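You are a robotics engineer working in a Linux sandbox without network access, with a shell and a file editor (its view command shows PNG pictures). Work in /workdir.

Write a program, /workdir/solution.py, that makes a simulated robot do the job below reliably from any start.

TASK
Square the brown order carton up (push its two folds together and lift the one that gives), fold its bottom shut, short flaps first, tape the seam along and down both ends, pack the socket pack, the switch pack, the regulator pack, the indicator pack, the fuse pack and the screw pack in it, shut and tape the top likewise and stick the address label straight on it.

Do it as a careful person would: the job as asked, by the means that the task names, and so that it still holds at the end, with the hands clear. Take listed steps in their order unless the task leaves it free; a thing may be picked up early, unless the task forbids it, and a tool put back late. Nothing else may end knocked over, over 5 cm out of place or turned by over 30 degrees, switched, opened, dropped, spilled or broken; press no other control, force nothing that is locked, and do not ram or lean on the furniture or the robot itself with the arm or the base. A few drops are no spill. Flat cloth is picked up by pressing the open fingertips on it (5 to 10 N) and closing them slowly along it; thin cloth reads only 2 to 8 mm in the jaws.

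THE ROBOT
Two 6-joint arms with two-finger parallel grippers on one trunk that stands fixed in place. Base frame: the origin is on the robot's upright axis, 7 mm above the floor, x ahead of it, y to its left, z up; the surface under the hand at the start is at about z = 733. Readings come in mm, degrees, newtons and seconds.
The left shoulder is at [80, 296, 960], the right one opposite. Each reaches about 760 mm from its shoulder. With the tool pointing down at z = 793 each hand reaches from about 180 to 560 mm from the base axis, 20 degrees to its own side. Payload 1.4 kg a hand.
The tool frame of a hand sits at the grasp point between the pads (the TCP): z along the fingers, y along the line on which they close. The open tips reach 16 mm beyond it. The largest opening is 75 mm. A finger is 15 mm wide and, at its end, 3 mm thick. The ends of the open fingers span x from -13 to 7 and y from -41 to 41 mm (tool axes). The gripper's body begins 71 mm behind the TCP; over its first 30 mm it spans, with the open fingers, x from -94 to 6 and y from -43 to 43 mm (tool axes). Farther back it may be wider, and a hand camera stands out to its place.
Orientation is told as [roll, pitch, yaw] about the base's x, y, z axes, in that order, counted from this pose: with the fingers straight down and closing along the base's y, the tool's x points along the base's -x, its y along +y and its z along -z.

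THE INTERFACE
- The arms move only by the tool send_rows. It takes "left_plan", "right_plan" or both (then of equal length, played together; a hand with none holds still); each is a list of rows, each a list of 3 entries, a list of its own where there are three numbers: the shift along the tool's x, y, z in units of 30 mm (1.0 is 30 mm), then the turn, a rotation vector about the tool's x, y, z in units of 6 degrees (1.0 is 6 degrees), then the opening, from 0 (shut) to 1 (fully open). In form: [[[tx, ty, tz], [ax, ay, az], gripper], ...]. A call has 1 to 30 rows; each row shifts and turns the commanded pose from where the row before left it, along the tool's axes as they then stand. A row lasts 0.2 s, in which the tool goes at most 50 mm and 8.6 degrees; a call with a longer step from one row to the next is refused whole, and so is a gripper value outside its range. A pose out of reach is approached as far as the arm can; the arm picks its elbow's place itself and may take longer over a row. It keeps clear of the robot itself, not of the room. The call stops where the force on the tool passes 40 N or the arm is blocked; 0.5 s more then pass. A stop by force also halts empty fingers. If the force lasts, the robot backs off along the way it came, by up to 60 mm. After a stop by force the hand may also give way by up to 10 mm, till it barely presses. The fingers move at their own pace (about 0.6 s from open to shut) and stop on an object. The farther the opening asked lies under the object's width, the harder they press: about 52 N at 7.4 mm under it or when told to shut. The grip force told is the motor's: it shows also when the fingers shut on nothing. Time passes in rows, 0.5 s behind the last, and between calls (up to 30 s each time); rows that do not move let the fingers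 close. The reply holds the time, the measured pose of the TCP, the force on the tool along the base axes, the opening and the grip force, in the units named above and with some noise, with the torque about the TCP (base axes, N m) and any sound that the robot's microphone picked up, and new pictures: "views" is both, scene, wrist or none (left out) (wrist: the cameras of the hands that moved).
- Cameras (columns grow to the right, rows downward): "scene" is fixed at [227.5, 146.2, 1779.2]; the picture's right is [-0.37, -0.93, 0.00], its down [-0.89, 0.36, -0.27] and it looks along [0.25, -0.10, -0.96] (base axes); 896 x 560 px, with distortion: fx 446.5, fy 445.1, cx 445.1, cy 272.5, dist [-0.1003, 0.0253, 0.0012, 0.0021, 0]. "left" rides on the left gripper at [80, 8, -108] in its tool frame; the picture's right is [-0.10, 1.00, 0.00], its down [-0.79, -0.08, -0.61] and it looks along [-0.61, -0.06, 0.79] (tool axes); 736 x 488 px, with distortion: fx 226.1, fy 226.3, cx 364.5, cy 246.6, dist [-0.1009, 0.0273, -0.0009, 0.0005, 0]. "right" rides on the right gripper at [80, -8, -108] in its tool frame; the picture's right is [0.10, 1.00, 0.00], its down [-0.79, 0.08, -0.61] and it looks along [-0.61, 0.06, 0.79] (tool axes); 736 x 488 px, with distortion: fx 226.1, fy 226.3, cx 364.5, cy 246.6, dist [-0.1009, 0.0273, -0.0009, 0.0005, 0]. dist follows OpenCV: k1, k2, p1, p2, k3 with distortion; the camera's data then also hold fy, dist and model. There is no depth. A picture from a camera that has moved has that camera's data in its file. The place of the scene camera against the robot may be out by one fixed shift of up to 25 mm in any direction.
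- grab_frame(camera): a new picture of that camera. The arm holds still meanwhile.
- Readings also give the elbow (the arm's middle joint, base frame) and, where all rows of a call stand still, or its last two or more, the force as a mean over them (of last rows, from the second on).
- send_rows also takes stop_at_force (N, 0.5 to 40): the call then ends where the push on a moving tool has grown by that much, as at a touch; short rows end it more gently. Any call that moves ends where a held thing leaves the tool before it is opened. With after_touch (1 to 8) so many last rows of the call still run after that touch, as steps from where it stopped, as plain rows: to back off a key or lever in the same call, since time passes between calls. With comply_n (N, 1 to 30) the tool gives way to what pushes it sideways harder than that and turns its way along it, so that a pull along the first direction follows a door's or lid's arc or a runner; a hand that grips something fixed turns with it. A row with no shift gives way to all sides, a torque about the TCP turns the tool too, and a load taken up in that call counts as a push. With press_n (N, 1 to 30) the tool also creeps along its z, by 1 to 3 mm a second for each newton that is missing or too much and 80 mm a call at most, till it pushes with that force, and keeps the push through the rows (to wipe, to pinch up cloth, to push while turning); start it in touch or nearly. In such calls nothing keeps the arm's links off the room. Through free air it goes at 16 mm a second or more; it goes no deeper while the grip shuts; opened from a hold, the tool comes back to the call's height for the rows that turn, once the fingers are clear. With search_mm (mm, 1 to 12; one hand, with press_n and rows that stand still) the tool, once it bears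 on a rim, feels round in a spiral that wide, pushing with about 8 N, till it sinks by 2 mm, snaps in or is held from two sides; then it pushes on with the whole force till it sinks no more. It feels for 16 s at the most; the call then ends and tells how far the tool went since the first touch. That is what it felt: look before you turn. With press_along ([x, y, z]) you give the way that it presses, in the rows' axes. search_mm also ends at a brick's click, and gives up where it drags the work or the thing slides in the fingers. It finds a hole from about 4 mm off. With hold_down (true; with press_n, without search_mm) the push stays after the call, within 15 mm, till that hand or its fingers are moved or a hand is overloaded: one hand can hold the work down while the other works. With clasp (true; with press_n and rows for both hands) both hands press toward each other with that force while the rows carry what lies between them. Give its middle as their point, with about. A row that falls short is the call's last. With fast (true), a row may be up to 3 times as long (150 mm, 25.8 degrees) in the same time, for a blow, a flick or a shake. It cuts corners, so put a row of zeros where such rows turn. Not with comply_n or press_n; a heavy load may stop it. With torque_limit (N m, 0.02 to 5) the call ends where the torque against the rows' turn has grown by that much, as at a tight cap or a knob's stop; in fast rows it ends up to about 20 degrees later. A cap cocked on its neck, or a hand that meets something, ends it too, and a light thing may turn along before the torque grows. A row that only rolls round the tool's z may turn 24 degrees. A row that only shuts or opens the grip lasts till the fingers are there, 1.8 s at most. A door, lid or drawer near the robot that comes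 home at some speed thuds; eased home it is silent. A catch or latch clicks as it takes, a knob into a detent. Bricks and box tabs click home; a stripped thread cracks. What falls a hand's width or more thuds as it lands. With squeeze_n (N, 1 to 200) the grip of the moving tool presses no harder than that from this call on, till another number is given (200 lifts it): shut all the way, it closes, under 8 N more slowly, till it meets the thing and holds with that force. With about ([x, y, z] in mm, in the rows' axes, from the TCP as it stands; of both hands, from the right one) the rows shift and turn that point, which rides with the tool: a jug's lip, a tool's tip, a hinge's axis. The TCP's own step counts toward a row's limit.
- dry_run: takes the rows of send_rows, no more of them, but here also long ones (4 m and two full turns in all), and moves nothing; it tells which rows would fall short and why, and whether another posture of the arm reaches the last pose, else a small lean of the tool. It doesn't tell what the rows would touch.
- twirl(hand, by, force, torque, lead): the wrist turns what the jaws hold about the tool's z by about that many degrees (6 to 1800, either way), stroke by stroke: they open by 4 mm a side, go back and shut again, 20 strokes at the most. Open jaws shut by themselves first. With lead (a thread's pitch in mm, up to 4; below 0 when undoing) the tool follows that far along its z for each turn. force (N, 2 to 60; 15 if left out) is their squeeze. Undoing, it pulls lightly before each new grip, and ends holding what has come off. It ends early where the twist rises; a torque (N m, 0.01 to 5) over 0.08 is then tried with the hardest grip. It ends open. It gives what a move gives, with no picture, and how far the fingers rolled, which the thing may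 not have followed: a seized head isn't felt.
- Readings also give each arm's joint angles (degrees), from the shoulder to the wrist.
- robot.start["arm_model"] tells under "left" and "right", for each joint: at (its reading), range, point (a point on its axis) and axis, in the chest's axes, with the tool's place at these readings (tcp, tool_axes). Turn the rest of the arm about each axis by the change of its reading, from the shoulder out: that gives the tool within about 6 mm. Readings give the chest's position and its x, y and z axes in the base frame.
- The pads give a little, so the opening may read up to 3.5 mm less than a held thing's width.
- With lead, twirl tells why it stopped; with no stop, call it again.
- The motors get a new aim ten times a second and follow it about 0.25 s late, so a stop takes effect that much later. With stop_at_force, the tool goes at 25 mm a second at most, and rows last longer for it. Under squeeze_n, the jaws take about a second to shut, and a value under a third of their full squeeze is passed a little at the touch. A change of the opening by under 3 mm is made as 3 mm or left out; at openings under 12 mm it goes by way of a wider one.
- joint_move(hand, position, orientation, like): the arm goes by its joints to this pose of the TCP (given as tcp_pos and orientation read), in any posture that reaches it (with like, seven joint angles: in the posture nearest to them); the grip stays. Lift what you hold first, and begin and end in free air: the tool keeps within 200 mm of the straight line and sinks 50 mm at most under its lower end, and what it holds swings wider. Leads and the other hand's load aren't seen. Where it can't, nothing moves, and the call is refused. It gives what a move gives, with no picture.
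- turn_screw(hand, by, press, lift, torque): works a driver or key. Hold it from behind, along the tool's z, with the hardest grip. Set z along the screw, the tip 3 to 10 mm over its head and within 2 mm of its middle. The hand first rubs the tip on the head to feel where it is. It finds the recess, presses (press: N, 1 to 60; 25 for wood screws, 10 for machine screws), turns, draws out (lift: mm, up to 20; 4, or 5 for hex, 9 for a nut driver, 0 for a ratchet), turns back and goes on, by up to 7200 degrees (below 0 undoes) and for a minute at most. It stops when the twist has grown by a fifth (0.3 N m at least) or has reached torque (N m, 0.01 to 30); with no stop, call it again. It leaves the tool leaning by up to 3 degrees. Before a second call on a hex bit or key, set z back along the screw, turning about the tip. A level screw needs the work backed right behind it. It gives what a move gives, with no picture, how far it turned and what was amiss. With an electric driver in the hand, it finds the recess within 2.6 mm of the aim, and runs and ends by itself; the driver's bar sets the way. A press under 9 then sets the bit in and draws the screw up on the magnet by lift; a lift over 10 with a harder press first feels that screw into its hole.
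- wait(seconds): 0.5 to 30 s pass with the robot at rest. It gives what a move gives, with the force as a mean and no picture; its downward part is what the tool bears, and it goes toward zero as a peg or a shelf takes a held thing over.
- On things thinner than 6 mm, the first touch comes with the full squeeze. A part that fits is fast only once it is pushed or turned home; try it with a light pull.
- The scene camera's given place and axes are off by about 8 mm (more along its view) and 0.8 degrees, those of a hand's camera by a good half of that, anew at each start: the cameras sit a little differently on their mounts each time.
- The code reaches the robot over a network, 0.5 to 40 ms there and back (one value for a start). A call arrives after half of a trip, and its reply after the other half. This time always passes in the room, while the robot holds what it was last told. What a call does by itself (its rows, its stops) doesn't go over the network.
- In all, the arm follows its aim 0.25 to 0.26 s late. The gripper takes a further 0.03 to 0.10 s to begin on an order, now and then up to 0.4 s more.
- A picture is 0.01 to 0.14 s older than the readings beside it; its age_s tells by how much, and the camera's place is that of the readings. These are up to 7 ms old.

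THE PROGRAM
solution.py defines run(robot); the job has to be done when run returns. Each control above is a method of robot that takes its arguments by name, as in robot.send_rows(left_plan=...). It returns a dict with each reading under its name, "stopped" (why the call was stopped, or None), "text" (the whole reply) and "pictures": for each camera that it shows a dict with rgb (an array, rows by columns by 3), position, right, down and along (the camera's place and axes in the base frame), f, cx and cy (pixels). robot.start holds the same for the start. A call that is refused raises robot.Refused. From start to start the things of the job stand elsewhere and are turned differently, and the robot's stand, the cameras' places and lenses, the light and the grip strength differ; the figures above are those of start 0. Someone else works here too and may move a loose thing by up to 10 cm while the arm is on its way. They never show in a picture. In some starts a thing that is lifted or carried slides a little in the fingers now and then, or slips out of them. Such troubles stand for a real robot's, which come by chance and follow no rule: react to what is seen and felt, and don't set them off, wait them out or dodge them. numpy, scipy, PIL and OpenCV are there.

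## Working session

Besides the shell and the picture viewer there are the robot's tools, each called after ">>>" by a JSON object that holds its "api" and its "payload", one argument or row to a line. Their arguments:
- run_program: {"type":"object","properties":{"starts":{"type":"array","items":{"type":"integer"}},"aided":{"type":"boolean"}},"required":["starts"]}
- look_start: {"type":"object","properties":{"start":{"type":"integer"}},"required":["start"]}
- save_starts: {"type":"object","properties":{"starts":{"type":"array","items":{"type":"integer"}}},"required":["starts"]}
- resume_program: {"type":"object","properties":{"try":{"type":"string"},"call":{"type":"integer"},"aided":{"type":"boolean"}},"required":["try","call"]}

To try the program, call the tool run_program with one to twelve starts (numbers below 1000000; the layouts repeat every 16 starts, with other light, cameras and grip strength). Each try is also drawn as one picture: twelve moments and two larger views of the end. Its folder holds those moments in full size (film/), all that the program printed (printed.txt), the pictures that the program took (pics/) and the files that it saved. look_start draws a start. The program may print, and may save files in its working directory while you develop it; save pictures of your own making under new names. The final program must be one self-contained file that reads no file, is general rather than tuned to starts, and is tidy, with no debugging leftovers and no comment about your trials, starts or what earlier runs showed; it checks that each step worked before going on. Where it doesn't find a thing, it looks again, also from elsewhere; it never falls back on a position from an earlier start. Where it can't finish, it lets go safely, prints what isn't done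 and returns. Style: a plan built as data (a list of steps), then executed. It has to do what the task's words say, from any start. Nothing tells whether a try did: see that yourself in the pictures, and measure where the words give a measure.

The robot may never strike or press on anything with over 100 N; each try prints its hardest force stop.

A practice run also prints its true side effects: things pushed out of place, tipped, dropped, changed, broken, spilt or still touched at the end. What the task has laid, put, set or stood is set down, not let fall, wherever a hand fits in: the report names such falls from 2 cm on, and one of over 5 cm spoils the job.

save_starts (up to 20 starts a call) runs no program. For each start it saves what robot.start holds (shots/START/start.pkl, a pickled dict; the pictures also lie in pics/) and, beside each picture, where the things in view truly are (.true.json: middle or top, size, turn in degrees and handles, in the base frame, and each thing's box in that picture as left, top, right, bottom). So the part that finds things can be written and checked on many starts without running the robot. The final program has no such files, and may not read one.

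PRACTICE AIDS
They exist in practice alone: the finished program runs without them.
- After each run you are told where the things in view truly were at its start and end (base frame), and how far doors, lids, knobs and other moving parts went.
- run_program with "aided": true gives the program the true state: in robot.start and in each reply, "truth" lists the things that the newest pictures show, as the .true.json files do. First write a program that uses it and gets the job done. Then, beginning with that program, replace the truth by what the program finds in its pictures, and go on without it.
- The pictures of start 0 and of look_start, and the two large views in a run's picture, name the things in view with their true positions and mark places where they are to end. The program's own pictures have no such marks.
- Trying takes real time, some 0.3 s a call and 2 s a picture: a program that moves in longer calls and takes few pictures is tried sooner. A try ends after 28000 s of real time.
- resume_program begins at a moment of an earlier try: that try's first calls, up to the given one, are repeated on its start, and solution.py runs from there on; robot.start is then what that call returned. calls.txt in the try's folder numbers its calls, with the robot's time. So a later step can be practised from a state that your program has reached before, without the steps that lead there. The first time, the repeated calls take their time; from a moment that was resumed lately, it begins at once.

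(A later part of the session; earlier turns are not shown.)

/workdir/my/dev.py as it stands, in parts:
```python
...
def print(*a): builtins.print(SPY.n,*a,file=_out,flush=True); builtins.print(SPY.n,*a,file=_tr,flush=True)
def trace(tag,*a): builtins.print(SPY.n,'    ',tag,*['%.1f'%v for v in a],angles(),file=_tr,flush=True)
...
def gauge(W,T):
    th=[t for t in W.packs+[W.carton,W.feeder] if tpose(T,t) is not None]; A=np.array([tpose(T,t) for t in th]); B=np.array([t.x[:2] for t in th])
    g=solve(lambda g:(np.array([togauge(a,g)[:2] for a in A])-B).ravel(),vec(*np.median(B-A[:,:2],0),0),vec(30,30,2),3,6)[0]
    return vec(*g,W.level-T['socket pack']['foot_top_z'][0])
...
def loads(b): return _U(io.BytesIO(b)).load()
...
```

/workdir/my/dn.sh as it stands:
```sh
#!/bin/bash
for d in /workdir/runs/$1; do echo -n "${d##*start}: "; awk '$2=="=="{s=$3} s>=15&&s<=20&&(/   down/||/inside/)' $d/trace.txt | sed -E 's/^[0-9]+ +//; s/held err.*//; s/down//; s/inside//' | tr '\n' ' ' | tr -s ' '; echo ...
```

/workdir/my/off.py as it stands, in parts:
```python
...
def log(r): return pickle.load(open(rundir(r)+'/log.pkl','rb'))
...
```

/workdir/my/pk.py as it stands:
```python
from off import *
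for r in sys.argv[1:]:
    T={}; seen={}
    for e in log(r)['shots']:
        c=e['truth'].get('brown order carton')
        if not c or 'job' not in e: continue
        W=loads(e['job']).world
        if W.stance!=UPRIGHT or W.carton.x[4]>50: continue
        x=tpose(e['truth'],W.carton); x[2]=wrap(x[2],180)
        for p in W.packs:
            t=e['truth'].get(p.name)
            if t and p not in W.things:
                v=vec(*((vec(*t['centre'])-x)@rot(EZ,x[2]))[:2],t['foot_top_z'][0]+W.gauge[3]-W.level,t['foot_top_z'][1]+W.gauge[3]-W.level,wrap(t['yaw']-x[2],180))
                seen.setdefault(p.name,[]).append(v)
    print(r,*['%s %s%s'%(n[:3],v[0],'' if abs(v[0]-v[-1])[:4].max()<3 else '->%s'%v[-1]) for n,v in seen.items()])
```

View /workdir/my/m.png

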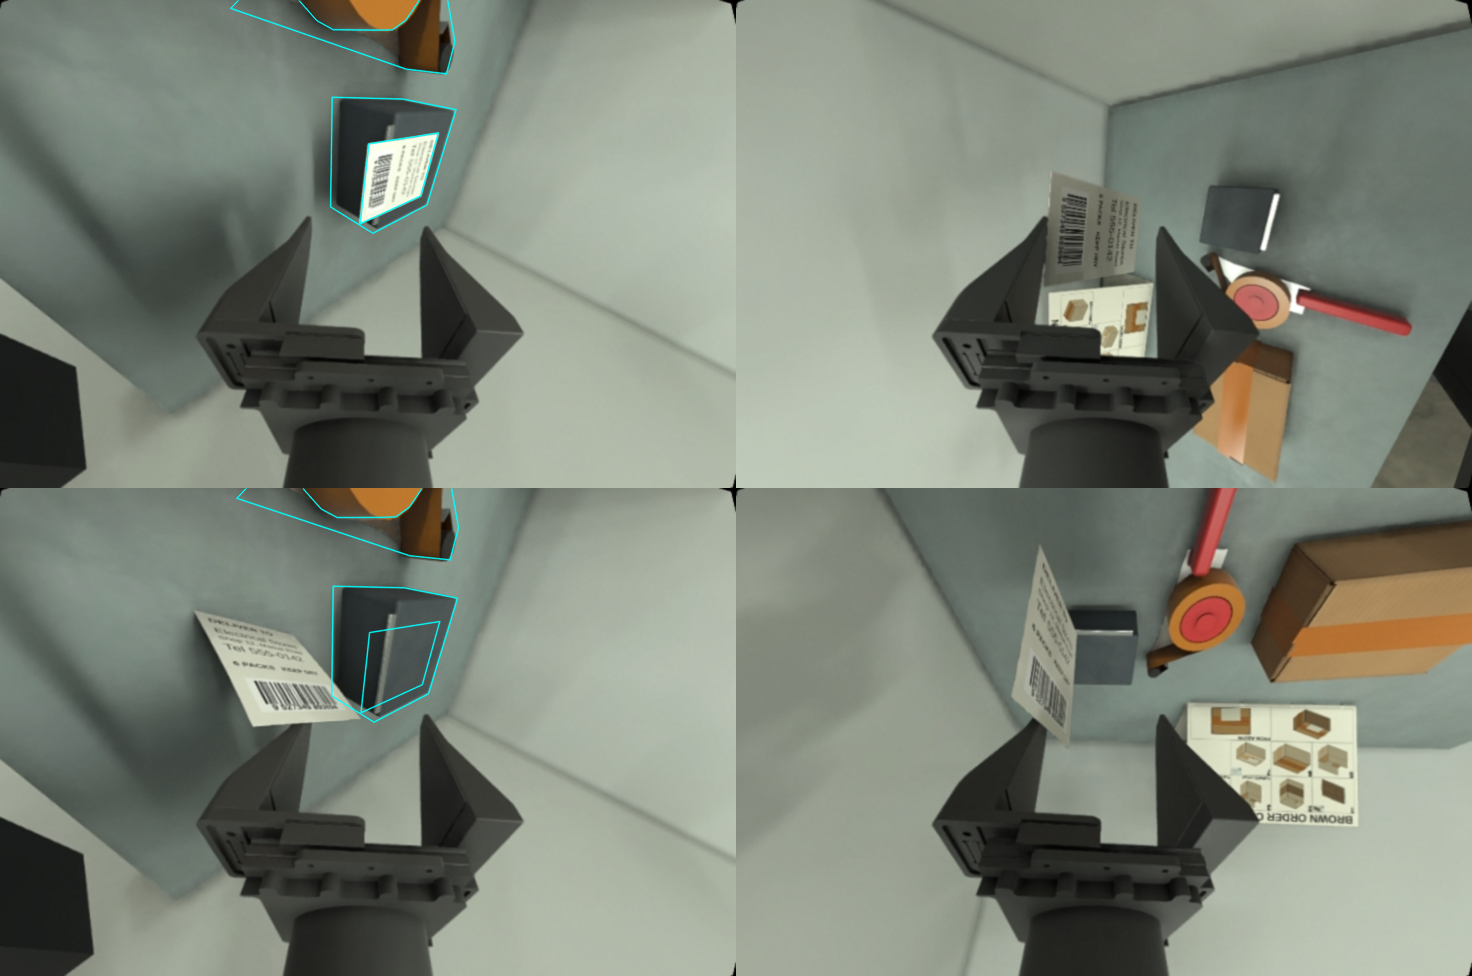

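```bash
cd /workdir && cat my/dev.py; cat my/rl.py; grep -n "FEEDER\|feeder" src/*.py | head -20
```

```text
# ======== dev wrapper
import builtins, pickle, base64, io, time, resource, types
np.set_printoptions(precision=0,suppress=True,linewidth=200,formatter={'float':lambda v:'%.0f'%v})
VERBOSE=False
_out=open('out.txt','w'); _tr=open('trace.txt','w')
def print(*a): builtins.print(SPY.n,*a,file=_out,flush=True); builtins.print(SPY.n,*a,file=_tr,flush=True)
def trace(tag,*a): builtins.print(SPY.n,'    ',tag,*['%.1f'%v for v in a],angles(),file=_tr,flush=True)
def peek(job,*hands): job.shoot(*hands)
def snap(job): job.call('send_rows',left_plan=[[[0,0,0],[0,0,0],job.left.grip/75]],views='scene'); SPY.log.append(dict(n=SPY.n,truth=now()))
class Spy:
    def __init__(s,robot): s.robot=robot; s.n=0; s.start=s.last=robot.start; s.Refused=robot.Refused; s.T={t['name']:t for t in robot.start.get('truth') or []}; s.log=[]; s.job=None; s.pic=0
    def __getattr__(s,name):
        def call(**kw):
            r=getattr(s.robot,name)(**kw); s.n+=1; s.last=r
            extra=[l[:150] for l in r['text'].split('\n') if l and not l.startswith(('time','left_','right_','chest','truth','pictures','stops so far')) and 'joints allow' not in l and len(l)<400 and '.png' not in l]
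            if extra and all(l.startswith('heard: rip') for l in extra): trace(str(extra))
            elif extra and not r.get('pictures'): print('  >>',extra)
            for t in r.get('truth') or []: s.T[t['name']]=t
            return r
        return call
def now(): return {t['name']:t for t in SPY.last.get('truth') or []}
def angles():
    return ' '.join(''.join(w[0] for w in n.split()[3:5])+'%d'%round(t['now']) for n,t in sorted(now().items(),key=lambda k:k[0][::-1]) if 'now' in t and abs(t['now'])>1.5 and 'back wall' not in n and 'right wall' not in n)
def walls():
    T=now(); g=lambda n:vec(*T.get('brown order carton '+n,{}).get('centre',(0,0,0)))
    d=g('left top flap')-g('left wall'); return '%s %s turn %d'%(g('left wall'),g('right wall'),bearing((d[0],-d[2])))
def tpose(T,thing):
    t=T.get({'carton':'brown order carton','tape gun':'red tape gun','label feeder':'address label'}.get(thing.name,thing.name))
    if t is None: return None
    c,y=vec(*t['centre']),t['yaw']
    if thing.name=='carton': return vec(*(c+heading(y+90)*(0,76.75,28.5,-76.75)[thing.world.stance])[:2],y+90)
    if thing.name=='tape gun': return vec(*(c-rot(EZ,y)@vec(93,18.5,0))[:2],y)
    return vec(*c[:2],y+90*(thing.name=='label feeder'))
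def togauge(p,g): return vec(*(rot(EZ,g[2])[:2,:2]@(p[:2]-(450,100))+(450,100)+g[:2]),p[2]+g[2])
def gauge(W,T):
    th=[t for t in W.packs+[W.carton,W.feeder] if tpose(T,t) is not None]; A=np.array([tpose(T,t) for t in th]); B=np.array([t.x[:2] for t in th])
    g=solve(lambda g:(np.array([togauge(a,g)[:2] for a in A])-B).ravel(),vec(*np.median(B-A[:,:2],0),0),vec(30,30,2),3,6)[0]
    return vec(*g,W.level-T['socket pack']['foot_top_z'][0])
def terr(thing,T):
    p=tpose(T,thing); g=getattr(thing.world,'gauge',None)
    if p is None or g is None: return ''
    if thing.holder:
        o,A=thing.pose(); t=T[{'tape gun':'red tape gun'}.get(thing.name,thing.name)]; c=vec(*togauge(vec(*t['centre']),g)[:2],t['centre'][2]+g[3])
        return 'held err %s'%((o+A@(vec(93,18.5,29) if thing.name=='tape gun' else thing.weight[1])-c)@A)
    e=thing.x[:3]-togauge(p,g); e[2]=wrap(e[2],180); return 'err %s'%e
def note(world,thing,before,fit):
    e=terr(thing,now()); d=(thing.x-before)[:3]
    line=('   see',thing.name.split()[0],thing.x,'d',d,'%.2f'%fit,e,angles() if thing.name=='carton' else 'STANDS %s'%(size_of(thing),) if thing in world.packs and stands(thing) else '')
    big=fit<.35 and not thing.holder or abs(d).max()>12 or (e and max(abs(int(v)) for v in e[e.index('[')+1:-1].split())>5)
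    print(*line) if big else builtins.print(SPY.n,*line,file=_tr,flush=True)
class _P(pickle.Pickler):
    def persistent_id(s,o):
        if isinstance(o,Spy): return 'SPY'
        if isinstance(o,(type,types.FunctionType)) and o is not partial and globals().get(o.__name__) is o: return o.__name__
class _U(pickle.Unpickler):
    def persistent_load(s,k): return globals()[k]
def dumps(o): f=io.BytesIO(); _P(f).dump(o); return f.getvalue()
def loads(b): return _U(io.BytesIO(b)).load()
def _pictures(job,hands,old=Rig.pictures):
    P=old(job,hands); heard,job.heard=job.heard,''
    SPY.log.append(dict(n=SPY.n,job=dumps(job),truth=now(),pictures={h:{k:v for k,v in p.items() if k!='rgb'} for h,p in P.items()})); job.heard=heard
    return P
Rig.pictures=_pictures
STATES=[]; LAST=99; FIRST=None
def before(job,i): pass
def after(job): pass
def run(robot):
    global SPY
    SPY=Spy(robot); plan=make_plan(); first=0; t0=time.time(); saved=[]
    if STATES:
        st=min((pickle.loads(base64.b64decode(s)) for s in STATES),key=lambda s:abs(s['time']-robot.start['time'])+sum(abs(s['tcp'][h]-robot.start[h+'_tcp_pos']).max() for h in HANDS))
        job,first,SPY.n=loads(st['job']),st['next'] if FIRST is None else FIRST,st['n']
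        print('resumed',round(st['time']-robot.start['time'],1),[st['tcp'][h]-robot.start[h+'_tcp_pos'] for h in HANDS])
        for a in job.arm.values(): a.read(robot.start)
        J=Job(SPY)
        for o,n in [(job,J),(job.world,J.world)]+[(a,b) for a in job.world.packs+job.world.things for b in J.world.things if a.name==b.name]:
            for k,v in vars(n).items(): vars(o).setdefault(k,v)
    else: job=Job(SPY)
    SPY.job=job
    try:
        for i,step in list(enumerate(plan))[first:LAST+1]:
            SPY.step=i; print('==',i,step[0],'t%d real %d'%(SPY.last['time'],time.time()-t0)); before(job,i)
            if not carry_out(job,step): print('FAILED'); return
            if i==0 and SPY.T:
                W=job.world; W.gauge=gauge(W,SPY.T); print('  gauge',W.gauge,'corner',W.corner,'station',job.station,*[terr(t,SPY.T)[4:] for t in W.things])
            job.heard=''; saved.append(dict(job=dumps(job),next=i+1,n=SPY.n,time=SPY.last['time'],tcp={h:a.told[0] for h,a in job.arm.items()}))
        after(job)
    except SystemExit: pass
    finally:
        print('== end t%d real %d'%(SPY.last['time'],time.time()-t0)); pickle.dump(dict(states=saved,shots=SPY.log),open('log.pkl','wb'))
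import sys,glob,numpy as np
for d in sorted(sum((glob.glob('/workdir/runs/'+a) for a in sys.argv[1:]),[])):
    R=[];seat=''
    for l in open(d+'/trace.txt'):
        w=l.split()
        if len(w)>6 and w[1]=='roll': R.append([float(x) for x in w[2:7]])
        if 'see tape' in l and 'held' in l: seat=l[l.index('['):l.index(']')+1]+l[l.index('held err')+8:].rstrip()
        if len(w)==6 and w[1]=='tape':
            R=np.array(R); f=lambda r:'%3.0f%3.0f%3.0f'%tuple(r[2:])
            a=R[R[:,0]<-120]; b=R[abs(R[:,0])<120]; c=R[R[:,0]>120]
            print(d[-2:],w[0],'/'.join(w[2:5]),seat.ljust(22),'|',f(a[0]),f(a[-1]),'|',f(b[0]),f(b[len(b)//2]),f(b[-1]),'|',f(c[0]),f(c[1]),f(c[-1])); R=[]
        if 'roller left' in l: R=np.array(R); print(d[-2:],w[0],'LEFT',seat,R[-7:,:].round().astype(int).tolist()); R=[]
src/d_world.py:73:def feeder_shape():
src/d_world.py:74:    """The feeder, from the middle of its label, whose free end lies towards -x."""
src/d_world.py:89:        self.feeder = Thing("label feeder", self, feeder_shape)
src/d_world.py:94:        self.things = [self.carton, self.gun, self.feeder, *self.packs]
src/e_job.py:168:    """Where the carton is worked on: between the arms, well on the table and clear of the feeder."""
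src/e_job.py:171:    return vec(x, max(10, *(y + 305 - max(0, far - x - 100) for far, y, _ in world.feeder.corners())), 0)
src/h_plan.py:31:    feeder = job.world.feeder
src/h_plan.py:34:        return [Way(vec(along - 57, 0, 75.5 + up), aim(0, pitch, 90), TIP, grip).on(*feeder.pose())
src/h_plan.py:39:    job.approach(feeder, right=job.easiest("right", peel, options)[0])
```

```bash
cd /workdir && sed -n 1,135p src/d_world.py; cat > /tmp/q.py <<'E'
import sys; sys.path.insert(0,'/workdir/my')
from off import *
import glob
for d in sorted(glob.glob('/workdir/runs/08[35]_start*')):
    r=os.path.basename(d)
    n=[int(l.split()[0]) for l in open(d+'/trace.txt') if 'see label' in l and int(l.split()[0])>400]
    st=[int(l.split()[0]) for l in open(d+'/trace.txt') if '== 28' in l]
    if not st: continue
    n=[k for k in n if k>st[0]][0]
    S=log(r)['shots']; e=[e for e in S if e['n']==n][0]; job=loads(e['job'])
    a=job.right
    print(r,int(r.split('start')[1])%16,'pitch',round(-57.3*math.asin(a.goal.R[2,2])),'q',a.q,'trim',np.round(a.trim[:6],1).tolist(),[l.strip()[6:] for l in open(d+'/trace.txt') if 'see label' in l and l.startswith(str(n))][:1], 'lev %.1f'%job.world.gauge[3])
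E
python3 /tmp/q.py
```

```text
# ---------------------------------------------------------------- the things of the job

PACKS = {"socket pack": ("green", (50, 62, 44)), "switch pack": ("navy", (50, 62, 44)),
         "regulator pack": ("orange", (50, 60, 42)), "indicator pack": ("red", (48, 60, 28)),
         "fuse pack": ("yellow", (48, 60, 32)), "screw pack": ("white", (40, 55, 30))}
# The carton, outside: half its length and width, its board, and a flap's length.
LONG, WIDE, BOARD, FLAP = 113.5, 78.5, 3.5, 75.0
# How high the short flaps' creases lie over the table.
UPTURNED_RIM, UPRIGHT_RIM = 178.0, 106.0
# The length of the table; a wall stands at its right end.
TABLE = 1400


def pack_shape(colour, size):
    x, y, z = size
    return [(colour, block(-x / 2, x / 2, -y / 2, y / 2, z - .1 if colour == "white" else 0, z))]


def pack_builds(name):
    """A pack's shapes: lying on its broad face, and standing on either narrow one."""
    colour, (x, y, z) = PACKS[name]
    return [partial(pack_shape, colour, size) for size in ((x, y, z), (z, y, x), (z, x, y))]


def size_of(pack):
    return pack.build.args[1]


def lying_carton(opening):
    """The carton on its front wall, top flaps towards x; its end walls stand at the opening angle."""
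    c, s = cs(opening)
    inner = [vec(110, BOARD), vec(-110, BOARD), vec(-110 - 150 * c, BOARD + 150 * s), vec(110 - 150 * c, BOARD + 150 * s)]
    walls = []
    for a, b, half in zip(inner, inner[1:] + inner[:1], (128.5, 125, 128.5, 125)):
        out = BOARD * unit(vec(a[1] - b[1], b[0] - a[0]))
        walls.append(("brown", prism([a, b, b + out, a + out], -half, half)[..., [2, 0, 1]]))
    return walls


def standing_carton(rim, opening, *folds):
    """The carton with four flaps up, folded by these angles: the left, right, far and near one."""
    parts = [block(-WIDE, WIDE, -LONG, LONG, 0, BOARD)] if rim == UPRIGHT_RIM else []
    for side, fold in zip((90, -90, 0, 180), folds):
        out, half, height = (LONG, WIDE, rim) if side % 180 else (WIDE, LONG, rim + BOARD)
        flap = block(-BOARD / 2, BOARD / 2, BOARD - half, half - BOARD, 0, FLAP) @ rot(EY, -fold).T
        parts += [solid @ rot(EZ, side).T for solid in (block(out - BOARD, out, -half, half, 0, height),
                                                        flap + (out - BOARD / 2, 0, height))]
    return [("brown", solid - solid[..., :1] * cs(opening)[0] * EY) for solid in parts]


def tipped_carton():
    """The carton on its back wall, its shut bottom towards x."""
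    return [("brown", block(-100, 85, -LONG, LONG, 0, 2 * WIDE))]


# The carton's shape, and what shapes it at first, after each quarter turn away from the robot.
STANCES = [(lying_carton, (90,)), (partial(standing_carton, UPTURNED_RIM), (90, 0, 0, 0, 0)),
           (tipped_carton, ()), (partial(standing_carton, UPRIGHT_RIM), (90, 0, 0, 0, 0))]
LYING, UPTURNED, TIPPED, UPRIGHT = range(4)
GUN_BULK = [(-45, 0, 30, 16), (-10, 0, 30, 16), (103, 0, 30, 28), (153, 0, 30, 28), (103, 50, 30, 28),
            (153, 50, 30, 28), (195, -15, 27, 25), (233, -33, 15, 14), (233, -33, 45, 14)]


def gun_shape():
    """The tape gun on its side, from the middle of its handle: head, roll, hub and handle."""
    return [(None, prism([(50, -30), (247, -45), (247, -19), (150, 50)], 0, 54)),
            ("amber", prism(disc(128.5, 25, 53), 5.5, 54.5)), ("scarlet", prism(disc(128.5, 25, 33), 54, 55)),
            ("scarlet", block(-59.5, 67, -10, 10, 15, 44.5))]


def feeder_shape():
    """The feeder, from the middle of its label, whose free end lies towards -x."""
    return [(None, block(-33, 85, -60, 60, 0, 75)), ("white", block(-57, 57, -38, 38, 75.4, 75.5))]


def board_shape():
    return [("white", block(0, 70, -210, 210, 0, 450))]


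class World:
    """Where the things are, as far as the hands' cameras have shown."""

    def __init__(self, arms):
        self.arms, self.level, self.grey, self.limits = arms, 741.0, {}, colours()
        self.carton, self.stance = Thing("carton", self, lying_carton, (0, 0, 0, 2)), LYING
        self.gun = Thing("tape gun", self, gun_shape, weight=(4.5, vec(115, 15, 26)), bulk=GUN_BULK)
        self.feeder = Thing("label feeder", self, feeder_shape)
        self.board = Thing("board", self, board_shape)
        self.packs = [Thing(name, self, pack_builds(name)[0], weight=(.8, z / 2 * EZ),
                            bulk=[(i * (x / 2 - 11), j * (y / 2 - 11), 14, 14) for i in (-1, 1) for j in (-1, 1)])
                      for name, (_, (x, y, z)) in PACKS.items()]
        self.things = [self.carton, self.gun, self.feeder, *self.packs]
        self.corner, self.loose = NOTHING, ()

    def pose(self, x):
        return vec(x[0], x[1], self.level), rot(EZ, x[2])

    def tabletop(self, *bounds):
        """A block in the axes of the table, counted from its near left corner."""
        origin, axes = self.pose(self.corner)
        return origin + block(*bounds) @ axes.T

    def brinks(self):
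        return [self.tabletop(-500, 0, -1800, 200), self.tabletop(-500, 900, -20, 400)]

    def solids(self, *without):
        standing = [thing for thing in (*self.things, self.board) if thing not in without and thing.holder is None]
        return [self.tabletop(-600, 900, -TABLE - 300, -TABLE, 0, 900),
                *(solid for thing in standing for _, solid in thing.parts())]

    def learn_colours(self, views):
        spots = GRID[65:165:2, 80:330:2] + self.level * EZ
        for hand, arm in self.arms.items():
            own = [view for view in views if view.arm is arm]
            tint = np.median([view.tint() for view in own], 0)
            shades = np.vstack([lookup(view.rgb, pixels)[lookup(view.free, pixels) > .9]
                                for view in own for pixels in [view.project(spots)]]) / tint
            self.grey[hand] = tint * np.median(shades.max(1)[shades.min(1) > .75 * shades.max(1)])
        self.balance(views)
        green, brown = (np.median(hue_image(np.vstack([view.rgb[view.mask[colour] > 0][::9] / view.grey
                                                       for view in views])[None])[0], 0) for colour in ("green", "brown"))
        self.limits = colours(float(np.clip(green[0] - 119, -9, 9)), float(brown[1]))
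        self.balance(views)

    def balance(self, views):
        for view in views:
            view.balance(self.grey[view.arm.hand], self.limits)
        return views

    def adjust(self, residuals, x, spread, noise, rounds):
        """Fits both arms' trims together with some further unknowns."""
        left, right = self.arms.values()

083_start22 6 pitch 28 q [-58 8 156 -26 41 50] trim [-0.0, 0.7, 0.3, -0.7, -0.4, -0.0] [' see label [442 -446 2] d [1 -1 -0] 0.68 err [-0 -3 -0]'] lev 3.1
083_start26 10 pitch 28 q [-12 16 157 -47 111 98] trim [0.4, 0.9, -0.3, -4.0, 0.7, 3.5] [' see label [527 -463 -36] d [0 2 -1] 0.68 err [-0 -1 -1]'] lev 4.4
083_start29 13 pitch 20 q [-29 23 155 -59 56 72] trim [-0.3, -0.0, -0.7, -2.1, -2.3, 1.2] [' see label [541 -344 9] d [2 -0 -0] 0.72 err [1 -3 -0]'] lev 3.2
083_start30 14 pitch 36 q [-18 -1 162 -32 89 91] trim [0.5, 0.1, 0.1, -1.9, 1.2, -2.4] [' see label [510 -390 -17] d [1 -1 -0] 0.62 err [1 -3 0]'] lev 2.7
083_start34 2 pitch 44 q [-34 -20 162 -3 71 72] trim [0.3, 0.4, -0.6, -1.7, 0.2, -1.6] [' see label [441 -389 -7] d [0 -1 -0] 0.67 err [-1 -4 -0]'] lev 3.7
083_start41 9 pitch 20 q [-62 26 150 -44 36 63] trim [-0.2, -0.2, 0.7, -7.1, 1.7, -2.6] [' see label [433 -516 -5] d [-0 -3 -1] 0.61 err [-1 -4 -1]'] lev 2.8
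083_start42 10 pitch 28 q [-12 16 157 -47 110 98] trim [0.5, 0.9, -0.4, -3.9, 0.7, 3.5] [' see label [529 -464 -36] d [1 0 -1] 0.62 err [1 -2 -1]'] lev 3.8
083_start43 11 pitch 20 q [8 39 121 -48 117 99] trim [-0.2, -0.2, 0.1, 1.2, -1.7, 0.9] [' see label [728 -305 -21] d [2 -2 -1] 0.55 err [3 -4 -1]'] lev 6.0
083_start45 13 pitch 20 q [-29 24 155 -60 56 73] trim [-0.3, -0.1, -0.7, -2.1, -2.4, 0.9] [' see label [539 -344 9] d [-1 0 -0] 0.73 err [-1 -3 -0]'] lev 3.1
083_start48 0 pitch 28 q [-71 12 154 -18 37 40] trim [-0.2, 0.0, -0.3, -3.9, -1.8, 1.8] [' see label [389 -502 -3] d [-2 -1 0] 0.71 err [-3 -2 -0]'] lev 2.7
085_start49 1 pitch 20 q [-41 31 136 -58 61 75] trim [-0.6, 0.0, -0.1, 4.6, -1.9, 2.4] [' see label [603 -519 -8] d [1 0 -0] 0.67 err [0 -2 -0]'] lev 4.3
085_start50 2 pitch 44 q [-35 -19 161 -3 71 71] trim [0.4, 0.4, -0.4, -1.8, 0.3, -1.6] [' see label [439 -388 -7] d [-1 -0 -0] 0.70 err [-2 -2 -0]'] lev 4.3
085_start51 3 pitch 36 q [-71 -3 154 -2 44 33] trim [-0.1, -0.3, -0.4, 2.0, -1.2, 2.9] [' see label [386 -477 -4] d [-2 -0 -0] 0.72 err [-3 -0 -1]'] lev 4.1
085_start52 4 pitch 28 q [-13 7 164 -54 86 82] trim [0.1, -0.1, 0.4, 2.0, 0.9, 6.3] [' see label [540 -352 -10] d [-1 1 -0] 0.70 err [-1 -1 0]'] lev 4.7
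085_start53 5 pitch 36 q [-3 2 157 -24 100 96] trim [-0.9, -0.3, 0.6, -7.3, -0.4, 1.3] [' see label [509 -344 -16] d [-1 -1 -1] 0.71 err [-1 -3 -0]'] lev 0.4
085_start54 6 pitch 28 q [-58 7 156 -25 41 49] trim [0.0, 0.7, -0.1, -0.2, -0.4, 0.6] [' see label [442 -446 2] d [-2 -1 -0] 0.72 err [-2 -2 -0]'] lev 3.9
085_start55 7 pitch 28 q [10 18 153 -50 120 108] trim [-0.1, 0.2, -0.2, 1.9, -1.3, -1.9] [' see label [590 -312 -23] d [0 -2 -1] 0.64 err [0 -1 -1]'] lev 5.8
085_start56 8 pitch 44 q [-68 -11 152 17 49 34] trim [0.2, 0.2, -0.4, 0.1, 0.9, -2.8] [' see label [367 -441 -1] d [-1 -0 -0] 0.73 err [-2 -1 -1]'] lev 5.8
085_start57 9 pitch 20 q [-62 26 149 -42 36 61] trim [-0.3, -0.0, 0.5, -7.1, 1.8, -2.7] [' see label [428 -516 -5] d [-4 -2 -1] 0.70 err [-4 -3 -1]'] lev 3.7
085_start58 10 pitch 28 q [-12 17 158 -50 110 98] trim [0.4, 0.6, -0.2, -4.0, 0.7, 3.5] [' see label [526 -463 -36] d [1 -0 -1] 0.67 err [0 -1 -1]'] lev 4.3
085_start60 12 pitch 20 q [-33 34 130 -49 55 75] trim [0.5, 0.8, -0.7, -0.3, 2.0, 0.3] [' see label [628 -440 3] d [-0 -1 -0] 0.69 err [-0 -2 -0]'] lev 3.1
```

```bash
cd /workdir && bash my/dn.sh '085*'; python3 my/pk.py $(ls runs|grep ^085); cat src/f_things.py
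```

```text
49:  [-2 3 1] 0.89 [-1 -2 7] 0.54 [4 -1 5] 0.94 [-3 2 4] 0.91 [-2 4 -1] 0.94 [-2 2 -1] 0.76 
50:  [-2 0 1] 0.78 [-2 -1 2] 0.64 [1 -4 2] 1.00 [-2 -1 3] 0.92 [2 -0 3] [-2 0 -0] 0.91 [-3 -0 -3] 0.80 
51:  [-3 1 3] 0.80 [-3 -1 3] 0.72 [0 -2 2] 0.99 [-4 1 2] 0.93 [2 -2 5] 0.98 [-0 0 -2] 0.81 
52:  [-3 1 -1] 0.87 [5 -1 6] 0.69 [3 -2 1] 0.99 [-2 0 4] 0.92 [-1 -0 2] 0.95 [-1 -1 5] 0.74 
53:  [1 0 3] 0.91 [2 -4 5] 0.63 [3 -3 5] 0.99 [-1 -2 5] 0.93 [-0 1 -3] 0.90 [-5 2 -12] [-0 -1 -1] 0.80 
54:  [1 1 3] 0.94 [-1 -1 2] 0.66 [2 -2 5] 0.98 [-4 0 1] 0.97 [-4 1 1] 0.91 [1 -3 7] 0.78 
55:  [-3 -0 2] 0.90 [-4 -2 2] 0.72 [-4 -2 4] 0.99 [-6 -1 2] 0.93 [-5 0 -2] 0.92 [-2 -2 3] 0.76 
56:  [-2 0 1] 0.92 [-1 -2 0] 0.56 [0 -4 -1] 0.99 [-3 -0 2] 0.93 [-2 -0 1] 0.95 [-3 -2 -2] 0.82 
57:  [-2 2 2] 0.78 [-1 -1 1] 0.64 [1 -1 1] 0.98 [-3 2 2] 0.91 [-1 3 -2] 0.92 [-2 -0 -1] 0.81 
58:  [-4 0 1] 0.79 [-2 -1 2] 0.66 [1 -0 4] 0.99 [-3 2 2] 0.97 [-3 4 0] 0.91 [-3 1 -0] 0.73 
59:  [-2 1 -0] 0.86 [1 2 1] 0.68 [1 -2 1] 0.99 [-3 1 2] 0.96 [-3 5 -0] 0.92 [-2 1 1] 0.70 
60:  [-1 3 0] 0.88 [2 0 3] 0.59 [7 -2 5] 0.93 [-1 1 5] 0.91 [-2 2 1] 0.80 [1 2 -1] 0.82 
085_start49 soc [43 30 5 53 -88] swi [45 -30 4 54 -90] reg [-27 5 4 50 0] ind [-37 -59 7 35 2] fus [41 6 49 83 -89] scr [-23 5 46 79 -1]
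085_start50 soc [44 22 3 53 -89] swi [44 -33 4 53 -90] reg [-25 0 3 46 0] ind [-31 -64 7 35 -1] fus [42 4 49 83 -87] scr [-27 2 45 75 0]
085_start51 soc [42 24 3 53 -90] swi [41 -33 4 54 86] reg [-25 7 4 50 0] ind [-32 -63 7 35 1] fus [44 -2 50 82 -88] scr [-23 6 46 79 0]
085_start52 soc [43 25 4 53 -90] swi [42 -42 7 51 86] reg [-25 11 4 50 -1] ind [-34 -61 7 36 1] fus [44 0 50 83 -87] scr [-24 -8 45 79 0]
085_start53 soc [44 24 3 53 -90] swi [45 -30 4 53 -90] reg [-23 2 4 49 -1] ind [-34 -63 7 35 -1] fus [44 0 50 82 -88] scr [-23 3 46 79 -2]
085_start54 soc [42 28 3 53 -89] swi [44 -31 3 53 -90] reg [-24 5 3 49 -1] ind [-34 -61 7 35 0] fus [41 -2 50 82 -88] scr [-25 -6 45 78 -1]
085_start55 soc [42 23 4 53 -89] swi [42 -31 4 54 -89] reg [-29 4 4 50 1] ind [-35 -64 8 36 1] fus [42 1 50 83 -87] scr [-24 -5 46 79 0]
085_start56 soc [41 24 4 53 -89] swi [44 -29 4 53 -89] reg [-23 6 4 50 -1] ind [-34 -58 7 35 -1] fus [42 4 50 83 -88] scr [-24 3 45 79 -2]
085_start57 soc [43 23 3 53 -89] swi [44 -31 4 53 -90] reg [-23 6 4 50 -1] ind [-36 -58 7 35 0] fus [42 7 49 83 -88] scr [-25 1 45 79 -1]
085_start58 soc [44 24 4 53 -89] swi [44 -31 4 54 -90] reg [-25 5 4 50 0] ind [-36 -59 8 36 0] fus [42 6 50 83 -89] scr [-25 -3 46 79 -2]
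085_start59 soc [43 26 4 54 -90] swi [44 -29 4 54 -90] reg [-23 6 4 50 -1] ind [-32 -60 8 36 2] fus [41 6 50 83 -87] scr [-25 10 47 80 -1]
085_start60 soc [44 30 4 54 -90] swi [44 -29 4 54 -90] reg [-26 4 4 50 2] ind [-34 -60 7 36 -1] fus [44 10 49 84 -89] scr [-21 4 46 80 -1]


# ---------------------------------------------------------------- taking things and setting them down

def hover(way):
    return way.but(38 * EZ - 30 * way.R[:, 2], grip=min(75, way.grip + 36))


def grasp_ease(job, hand, grasp, x, scene):
    way = grasp.on(*job.world.pose(x)).but(grip=min(75, grasp.grip + 20))
    ease = job.ease(hand, [way, hover(way)], scene)
    return ease if ease < 0 else min(ease, job.ease(hand, [way.but(8 * EZ)], scene, 0))


def usable(job, hand, thing, grasps, *places, least=5):
    """Those grasps that suit the thing where it lies and at these places, the easy ones first."""
    scene = job.scene(thing)
    eases = [min(grasp_ease(job, hand, grasp, x, scene) for x in (thing.x, *places)) for grasp in grasps]
    return [grasps[i] for i in sorted(range(len(grasps)), key=lambda i: -min(eases[i], 12)) if eases[i] >= least]


def holds(arm, width):
    return -5 < arm.width - width < 4.5


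def reseat(thing):
    """Tells the arm where the weight and the bulk of what it holds now are."""
    seat, (weight, middle) = thing.seat(), thing.weight
    thing.holder.load = weight, (middle - seat.p) @ seat.R
    thing.holder.cargo = np.column_stack([(thing.bulk[:, :3] - seat.p) @ seat.R, thing.bulk[:, 3]])


def part_with(thing):
    """Notes that the thing is out of the hand, about where the hand had it."""
    origin, axes = thing.pose()
    thing.holder.unload()
    thing.holder, thing.x = None, vec(*origin[:2], bearing(axes[:, 0]))


def take(job, hand, thing, grasp, squeeze):
    arm = job.arm[hand]
    job.approach(thing, **{hand: hover(grasp.on(*thing.pose()))})
    way = grasp.on(*thing.pose())
    job.move(14, **{hand: [hover(way).but(-20 * EZ), way.but(grip=min(75, way.grip + 20))]})
    job.jaws(hand, 0, 6, squeeze_n=squeeze)
    miss = arm.point() - way.point  #DEV
    if not holds(arm, grasp.grip):
        raise Trouble(f"the jaws closed to {arm.width:.0f} mm on the {thing.name}")
    thing.holder, thing.grasp, thing.source, thing.x = arm, grasp, thing.x, np.zeros(3)
    reseat(thing)
    job.move(14, **{hand: hover(way).but(grip=0)})
    print('   took', thing.name, 'miss', miss, 'width', arm.width, terr(thing, now()))  #DEV
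    check_hold(thing)


def check_hold(thing):
    if not holds(thing.holder, thing.grasp.grip):
        raise Trouble(f"the {thing.name} has slipped")


def gauge_seat(job, thing, views):
    """Measures how the thing sits between the jaws."""
    before = thing.x.copy()
    fit = refine(thing, views, job.world.things, (14, 8, 4, 3), vec(6, 6, 5))
    note(job.world, thing, before, fit)  #DEV
    if fit < .15:
        thing.x = before
    reseat(thing)
    if abs(thing.x).max() > 10:
        raise Trouble(f"the {thing.name} has slid in the jaws")


def release(job, thing, play):
    """Opens the jaws by so much."""
    arm = thing.holder
    check_hold(thing)
    part_with(thing)
    job.jaws(arm.hand, 0, 1)
    job.jaws(arm.hand, min(75, thing.grasp.grip + play), squeeze_n=200)


def carry(job, hand, goal):
    """Low and level, so that what may slip has not far to fall; or else by any free way."""
    arm, other, scene = job.arm[hand], job.other(hand), job.scene()
    for up in (0, 30, 45):
        ways = [arm.goal.toward(goal, t).but(up * EZ) for t in np.linspace(0, 1, 21)]
        if all(arm.slack(way) > 1 and min(scene.room(spheres), apart(spheres, other.balls(other.goal)) - 20) > 15
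               for way in ways for spheres in [arm.balls(way)]):
            return job.move(22, 4.5, **{hand: [ways[0], ways[-1], goal]})
    return job.travel(**{hand: goal})


def put(job, thing, x):
    hand, way = thing.holder.hand, thing.seat().but(grip=0).on(*job.world.pose(x))
    carry(job, hand, hover(way).but(grip=0))
    job.move(12, **{hand: [way.but(30 * EZ), way.but(4 * EZ), way.but(EZ), way.but(-2 * EZ)]})
    print('   down', job.arm[hand].point() - way.point, terr(thing, now()))  #DEV
    if norm(job.arm[hand].point() - way.point) > 45:
        raise Trouble(f"the {thing.name} does not come down")
    release(job, thing, 20)
    job.move(20, **{hand: hover(way).but(grip=None)})


def berths(job, hand, thing, turns, room):
    """Free places for the thing within the hand's reach: first those with that much room around them."""
    world = job.world
    gap, inside = gaps([*work_zone(job), *world.solids(thing)]), gaps(world.brinks())
    outline = np.vstack([np.linspace(solid[0], np.roll(solid[0], 1, 0), 4).reshape(-1, 3) for _, solid in thing.build()])
    places = []
    for azimuth, turn in itertools.product(SIDE[hand] * np.arange(-24, 80, 3), turns):
        middles, axes = shoulder(hand) + np.arange(220, 530, 12)[:, None] * heading(azimuth), rot(EZ, azimuth + turn)
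        free = np.minimum(gap(middles[:, None] + outline @ axes.T).min(1), inside(middles + axes @ thing.weight[1]) - 25)
        places += [(-min(had, room), -k, abs(azimuth), *middle[:2], azimuth + turn)
                   for k, (middle, had) in enumerate(zip(middles, free)) if had >= 8]
    return [vec(*place[3:]) for place in sorted(places)]


def berth(job, hand, thing, grasps, later, turns, room):
    """One of the grasps, and a free place to take the thing to, at which one of the later grasps suits."""
    scene = job.scene(thing)
    for x in berths(job, hand, thing, turns, room):
        if any(grasp_ease(job, hand, grasp, x, scene) >= 11 for grasp in later):
            for grasp in grasps[:4]:
                if grasp_ease(job, hand, grasp, x, scene) >= 9:
                    return grasp, x
    raise Trouble(f"there is no free place for the {thing.name}")


def in_the_way(job, thing):
    return gaps(work_zone(job))(thing.corners()).min() < 2


# ---------------------------------------------------------------- the tape gun

# To carry the gun, the hand's camera is on the side of the handle's end; to tape, on that of the roll.
CARRYING = [Way(vec(along, 0, 24), aim(0, pitch), grip=20) for pitch, along in ((90, 30), (78, 32), (66, 35), (55, 38))]
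TAPING = [Way(vec(35, 0, 24), aim(180, 105), grip=20)]


def park_gun(job):
    """Leaves the gun beside the work, turned so that the hand can take it for taping."""
    gun = job.world.gun
    if not in_the_way(job, gun) and usable(job, "right", gun, TAPING):
        return
    grasp, x = berth(job, "right", gun, usable(job, "right", gun, CARRYING + TAPING, least=2), TAPING,
                     range(72, 289, 12), 30)
    print('  park', x)  #DEV
    take_gun(job, grasp)
    put(job, gun, x)
    job.find(gun, job.views("right"))


def take_gun(job, grasp):
    gun = job.world.gun
    try:
        take(job, "right", gun, grasp, 200)
    finally:
        if job.gun_home is None and gun.holder:
            job.gun_home = gun.source


def return_gun(job):
    gun = job.world.gun
    if not usable(job, "right", gun, CARRYING + TAPING, job.gun_home, least=0):
        grasp, x = berth(job, "right", gun, usable(job, "right", gun, CARRYING + TAPING, least=2), CARRYING[2:3],
                         (90, -90, 78, -78), 30)
        take_gun(job, grasp)
        put(job, gun, x)
    for grasp in usable(job, "right", gun, CARRYING + TAPING, job.gun_home, least=0)[:1]:
        take_gun(job, grasp)
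        put(job, gun, job.gun_home)
        job.find(gun, job.views("right"))
    if norm((gun.x - job.gun_home)[:2]) > 20 or abs(wrap(gun.x[2] - job.gun_home[2])) > 10:
        raise Trouble("the tape gun is not back in its place")


# ---------------------------------------------------------------- the packs

PACK_SQUEEZE = 14
# Where each pack is set down in the carton (across, along, over the table); and the fingers' pitch, lean and place on it.
# All stay out of the arcs through which the short flaps are over-bent. Those on the far side lie crosswise.
SLOTS = {"socket pack": (32, 31, 5, 96, 15, -9), "switch pack": (32, -21, 5, 73, 15, -1),
         "regulator pack": (-27, 10, 5, 89, -8, -8), "indicator pack": (-28, -59, 7, 58, -11, 5),
         "fuse pack": (35, 3, 49, 89, 16, -3), "screw pack": (-24, 3, 47, 88, -4, -5)}


def pack_grasps(pack, pitches, azimuths=(90, -90), skews=(0,), back=-5, depth=26):
    x, y, z = size_of(pack)
    return [Way(max(9, z - depth) * EZ - back * heading(azimuth), aim(azimuth + skew, pitch), TIP, x if azimuth % 180 else y)
            for skew in skews for pitch in pitches for azimuth in azimuths]


def stands(pack):
    return size_of(pack) != PACKS[pack.name][1]


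def next_grasps(pack):
    """The grasps for packing a pack or, if it stands on a narrow face, for laying it down."""
    if stands(pack):
        return pack_grasps(pack, [36], (0, 180), back=-3, depth=size_of(pack)[2] / 2)
    across, _, _, pitch, _, back = SLOTS[pack.name]
    return pack_grasps(pack, [pitch], (0, 180) if across > 0 else (90, -90), back=back, depth=12)


def lay_down(job, pack, grasp):
    """Gives a standing pack a quarter turn about the line on which the jaws close."""
    standing, pack.build = pack.build, pack_builds(pack.name)[0]
    _, length, height = size_of(pack)
    turned = pack_grasps(pack, [126], [0 if grasp.grip == length else 90], back=0, depth=height / 2 + 3)
    try:
        turned, x = berth(job, "left", pack, turned, pack_grasps(pack, [85], (0, 90, 180, -90)), (-90, 90, 0, 180), 28)
    finally:
        pack.build = standing
    take(job, "left", pack, grasp, PACK_SQUEEZE)
    pack.build, pack.grasp = pack_builds(pack.name)[0], turned
    reseat(pack)
    put(job, pack, x)


def draw_in(job, pack, push):
    """Pulls a pack that is out of easy reach nearer, with a fingertip on its top."""
    world, height = job.world, size_of(pack)[2]
    gap = gaps([*world.solids(pack), *world.brinks()])
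    line = (pack.pose()[0] - shoulder("left")) * (1, 1, 0)
    corners = pack.corners()
    pulls = [far * heading(bearing(-line) + turn) for far in (30, 50, 70, 90, 110) for turn in range(-90, 91, 15)]
    pulls = [pull for pull in pulls if gap(corners + pull).min() >= 12
             and gap(corners + np.linspace(pull / 4, pull, 6)[:, None]).min() >= 4]
    if not pulls:
        raise Trouble(f"the {pack.name} is hemmed in")
    pull = min(pulls, key=lambda pull: max(400, norm(line + pull)) - min(30, gap(corners + pull).min()))

    def stroke(pitch, roll):
        top = Way(pack.pose()[0] + (height + 2) * EZ + 6 * unit(pull), aim(bearing(line), pitch, roll), TIP, 0)
        drag = push * (unit(pull) / 3 - EZ)
        return [top.but(40 * EZ - 30 * unit(line)), top.but(10 * EZ), top, top.but(force=-push * EZ),
                top.but(pull / 8, force=drag), top.but(pull, force=drag), top.but(pull), top.but(pull + 45 * EZ)]

    options = [(pitch, roll) for pitch in (60, 50, 42, 35, 30) for roll in (0, 90, -90)]
    job.approach(pack, left=job.easiest("left", stroke, options)[0].but(grip=75))
    ways = job.easiest("left", stroke, options)
    job.travel(left=ways[0])
    job.move(10, left=ways[1:])
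    pack.x[:2] += pull[:2]
    job.jaws("left", 75)
    job.find(pack, job.views("left"))


def ready(job, pack):
    """Sees to it that the pack lies beside the work, where the hand can take it for packing."""
    for tries in range(7):
        suiting = [] if in_the_way(job, pack) else usable(job, "left", pack, next_grasps(pack))
        if suiting and not stands(pack):
            return
        grasps = usable(job, "left", pack, pack_grasps(pack, (85, 70, 58, 48, 100, 112), (90, -90, 0, 180))
                        + pack_grasps(pack, (70, 58, 48), skews=(12, -12)))
        if suiting:
            print('  !lay down', pack.name, pack.x, size_of(pack))  #DEV
            lay_down(job, pack, suiting[0])
        elif grasps:
            grasp, x = berth(job, "left", pack, grasps, next_grasps(pack), (-90, 90, 0, 180), 28)
            print('  stage', pack.name, pack.x, x)  #DEV
            take(job, "left", pack, grasp, PACK_SQUEEZE)
            put(job, pack, x)
        else:
            print('  draw', pack.name, pack.x)  #DEV
            draw_in(job, pack, 3.5 + .7 * tries)
    raise Trouble(f"the {pack.name} is out of reach")


def gather_packs(job, only_in_the_way):
    for pack in sorted(job.world.things[3:], key=lambda pack: norm(pack.pose()[0] - shoulder("left"))):
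        if in_the_way(job, pack) or not only_in_the_way:
            ready(job, pack)


def lies_inside(pack, view):
    """Whether the pack's colour shows where it was let go."""
    colour, size = PACKS[pack.name]
    spots = np.stack(np.meshgrid(np.arange(-24, 25, 3), np.arange(-24, 25, 3), size[2] + SLOTS[pack.name][2]), -1)[:, :, 0]
    share = lookup(view.mask["pale" if colour == "white" else colour], view.project(pack.pose()[0] + spots)).mean()
    print('   inside %.2f' % share)  #DEV
    return share > .08


def in_carton(job, pack, across, z, lean, grip=0):
    """A pose for the fingertips, in line with the pack's place in the carton."""
    _, along, _, pitch, _, back = SLOTS[pack.name]
    R = rot(EY, -lean) @ aim(-90, min(pitch, 80) if z > 120 else pitch)
    return Way(vec(across, along + back, z), R, TIP, grip).on(*job.world.carton.pose())


def lower_in(job, pack):
    """Takes the pack and sets it down in the carton."""
    carton = job.world.carton
    across, along, height, pitch, lean, _ = SLOTS[pack.name]
    place_carton(job, packing_place(job), 30, 10)
    ready(job, pack)
    grasp = usable(job, "left", pack, next_grasps(pack))[0]
    take(job, "left", pack, grasp, PACK_SQUEEZE)

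    def way(up, share=1.0, shy=along < 0 < across):
        tilt, swing = 14 + share * (lean - 14), (share == 0) * min(0, 80 - pitch) - 4 * shy
        axes = rot(EY, -tilt) @ rot(EX, swing) @ rot(EZ, 90 - bearing(grasp.R[:, 0]))
        origin = vec(18 + share * (across - 18), along - 15 * shy, height + grasp.grip / 2 * abs(cs(tilt)[1]) + up)
        return pack.seat().but(grip=0).on(origin, axes).on(*carton.pose())

    gauge_seat(job, pack, job.approach(carton, left=way(205 - height, 0), right=job.gaze("right", carton.pose()[0] - 150 * EY)))
    ways = [way(190 - height, 0), way(115 - height, .55), way(60 - height / 4), way(9), way(4, shy=False),
            way(-1, shy=False).but(force=-1.5 * EZ)]
    print('  slot', [round(job.ease('left', [w], job.scene())) for w in ways], round(job.left.slack(way(205 - height, 0))), job.left.joints(ways[-1]).round())  #DEV
    job.move(12, left=ways)
    print('   down', (job.left.point() - ways[-1].point) @ carton.pose()[1], terr(pack, now()))  #DEV
    release(job, pack, 5)
    job.move(12, left=ways[2].but(grip=None))


def nudge(job, pack):
    """Pushes a pack against the far wall, which leaves room for the fingers beside it."""
    _, length, height = PACKS[pack.name][1]
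    top, end = SLOTS[pack.name][2] + height, WIDE - BOARD - length - 6
    tips = partial(in_carton, job, pack)
    push = .8 * job.world.carton.pose()[1][:, 0]
    job.jaws("left", 0)
    job.move(8, left=[tips(-20, top + 16, 2), tips(-20, top - 14, 2), tips(end, top - 14, 5).but(force=push),
                      tips(end - 5, top - 10, 5), tips(end, top + 25, 7)])


def stow(job, name):
    world = job.world
    pack = next(pack for pack in world.packs if pack.name == name)
    above = in_carton(job, pack, 18, 225, 14, 40)
    out = in_carton(job, pack, 8, 150, 9, 40)
    if gaps([world.carton.corners()])(pack.pose()[0]) > 0:
        lower_in(job, pack)
    else:
        job.travel(left=above)
        job.move(16, left=out)
    if SLOTS[name][0] > 0:
        nudge(job, pack)
    job.move(16, left=[out, above])
    if not lies_inside(pack, *job.views("left")):
        raise Trouble(f"the {name} is not in the carton")
    world.things.remove(pack)
```

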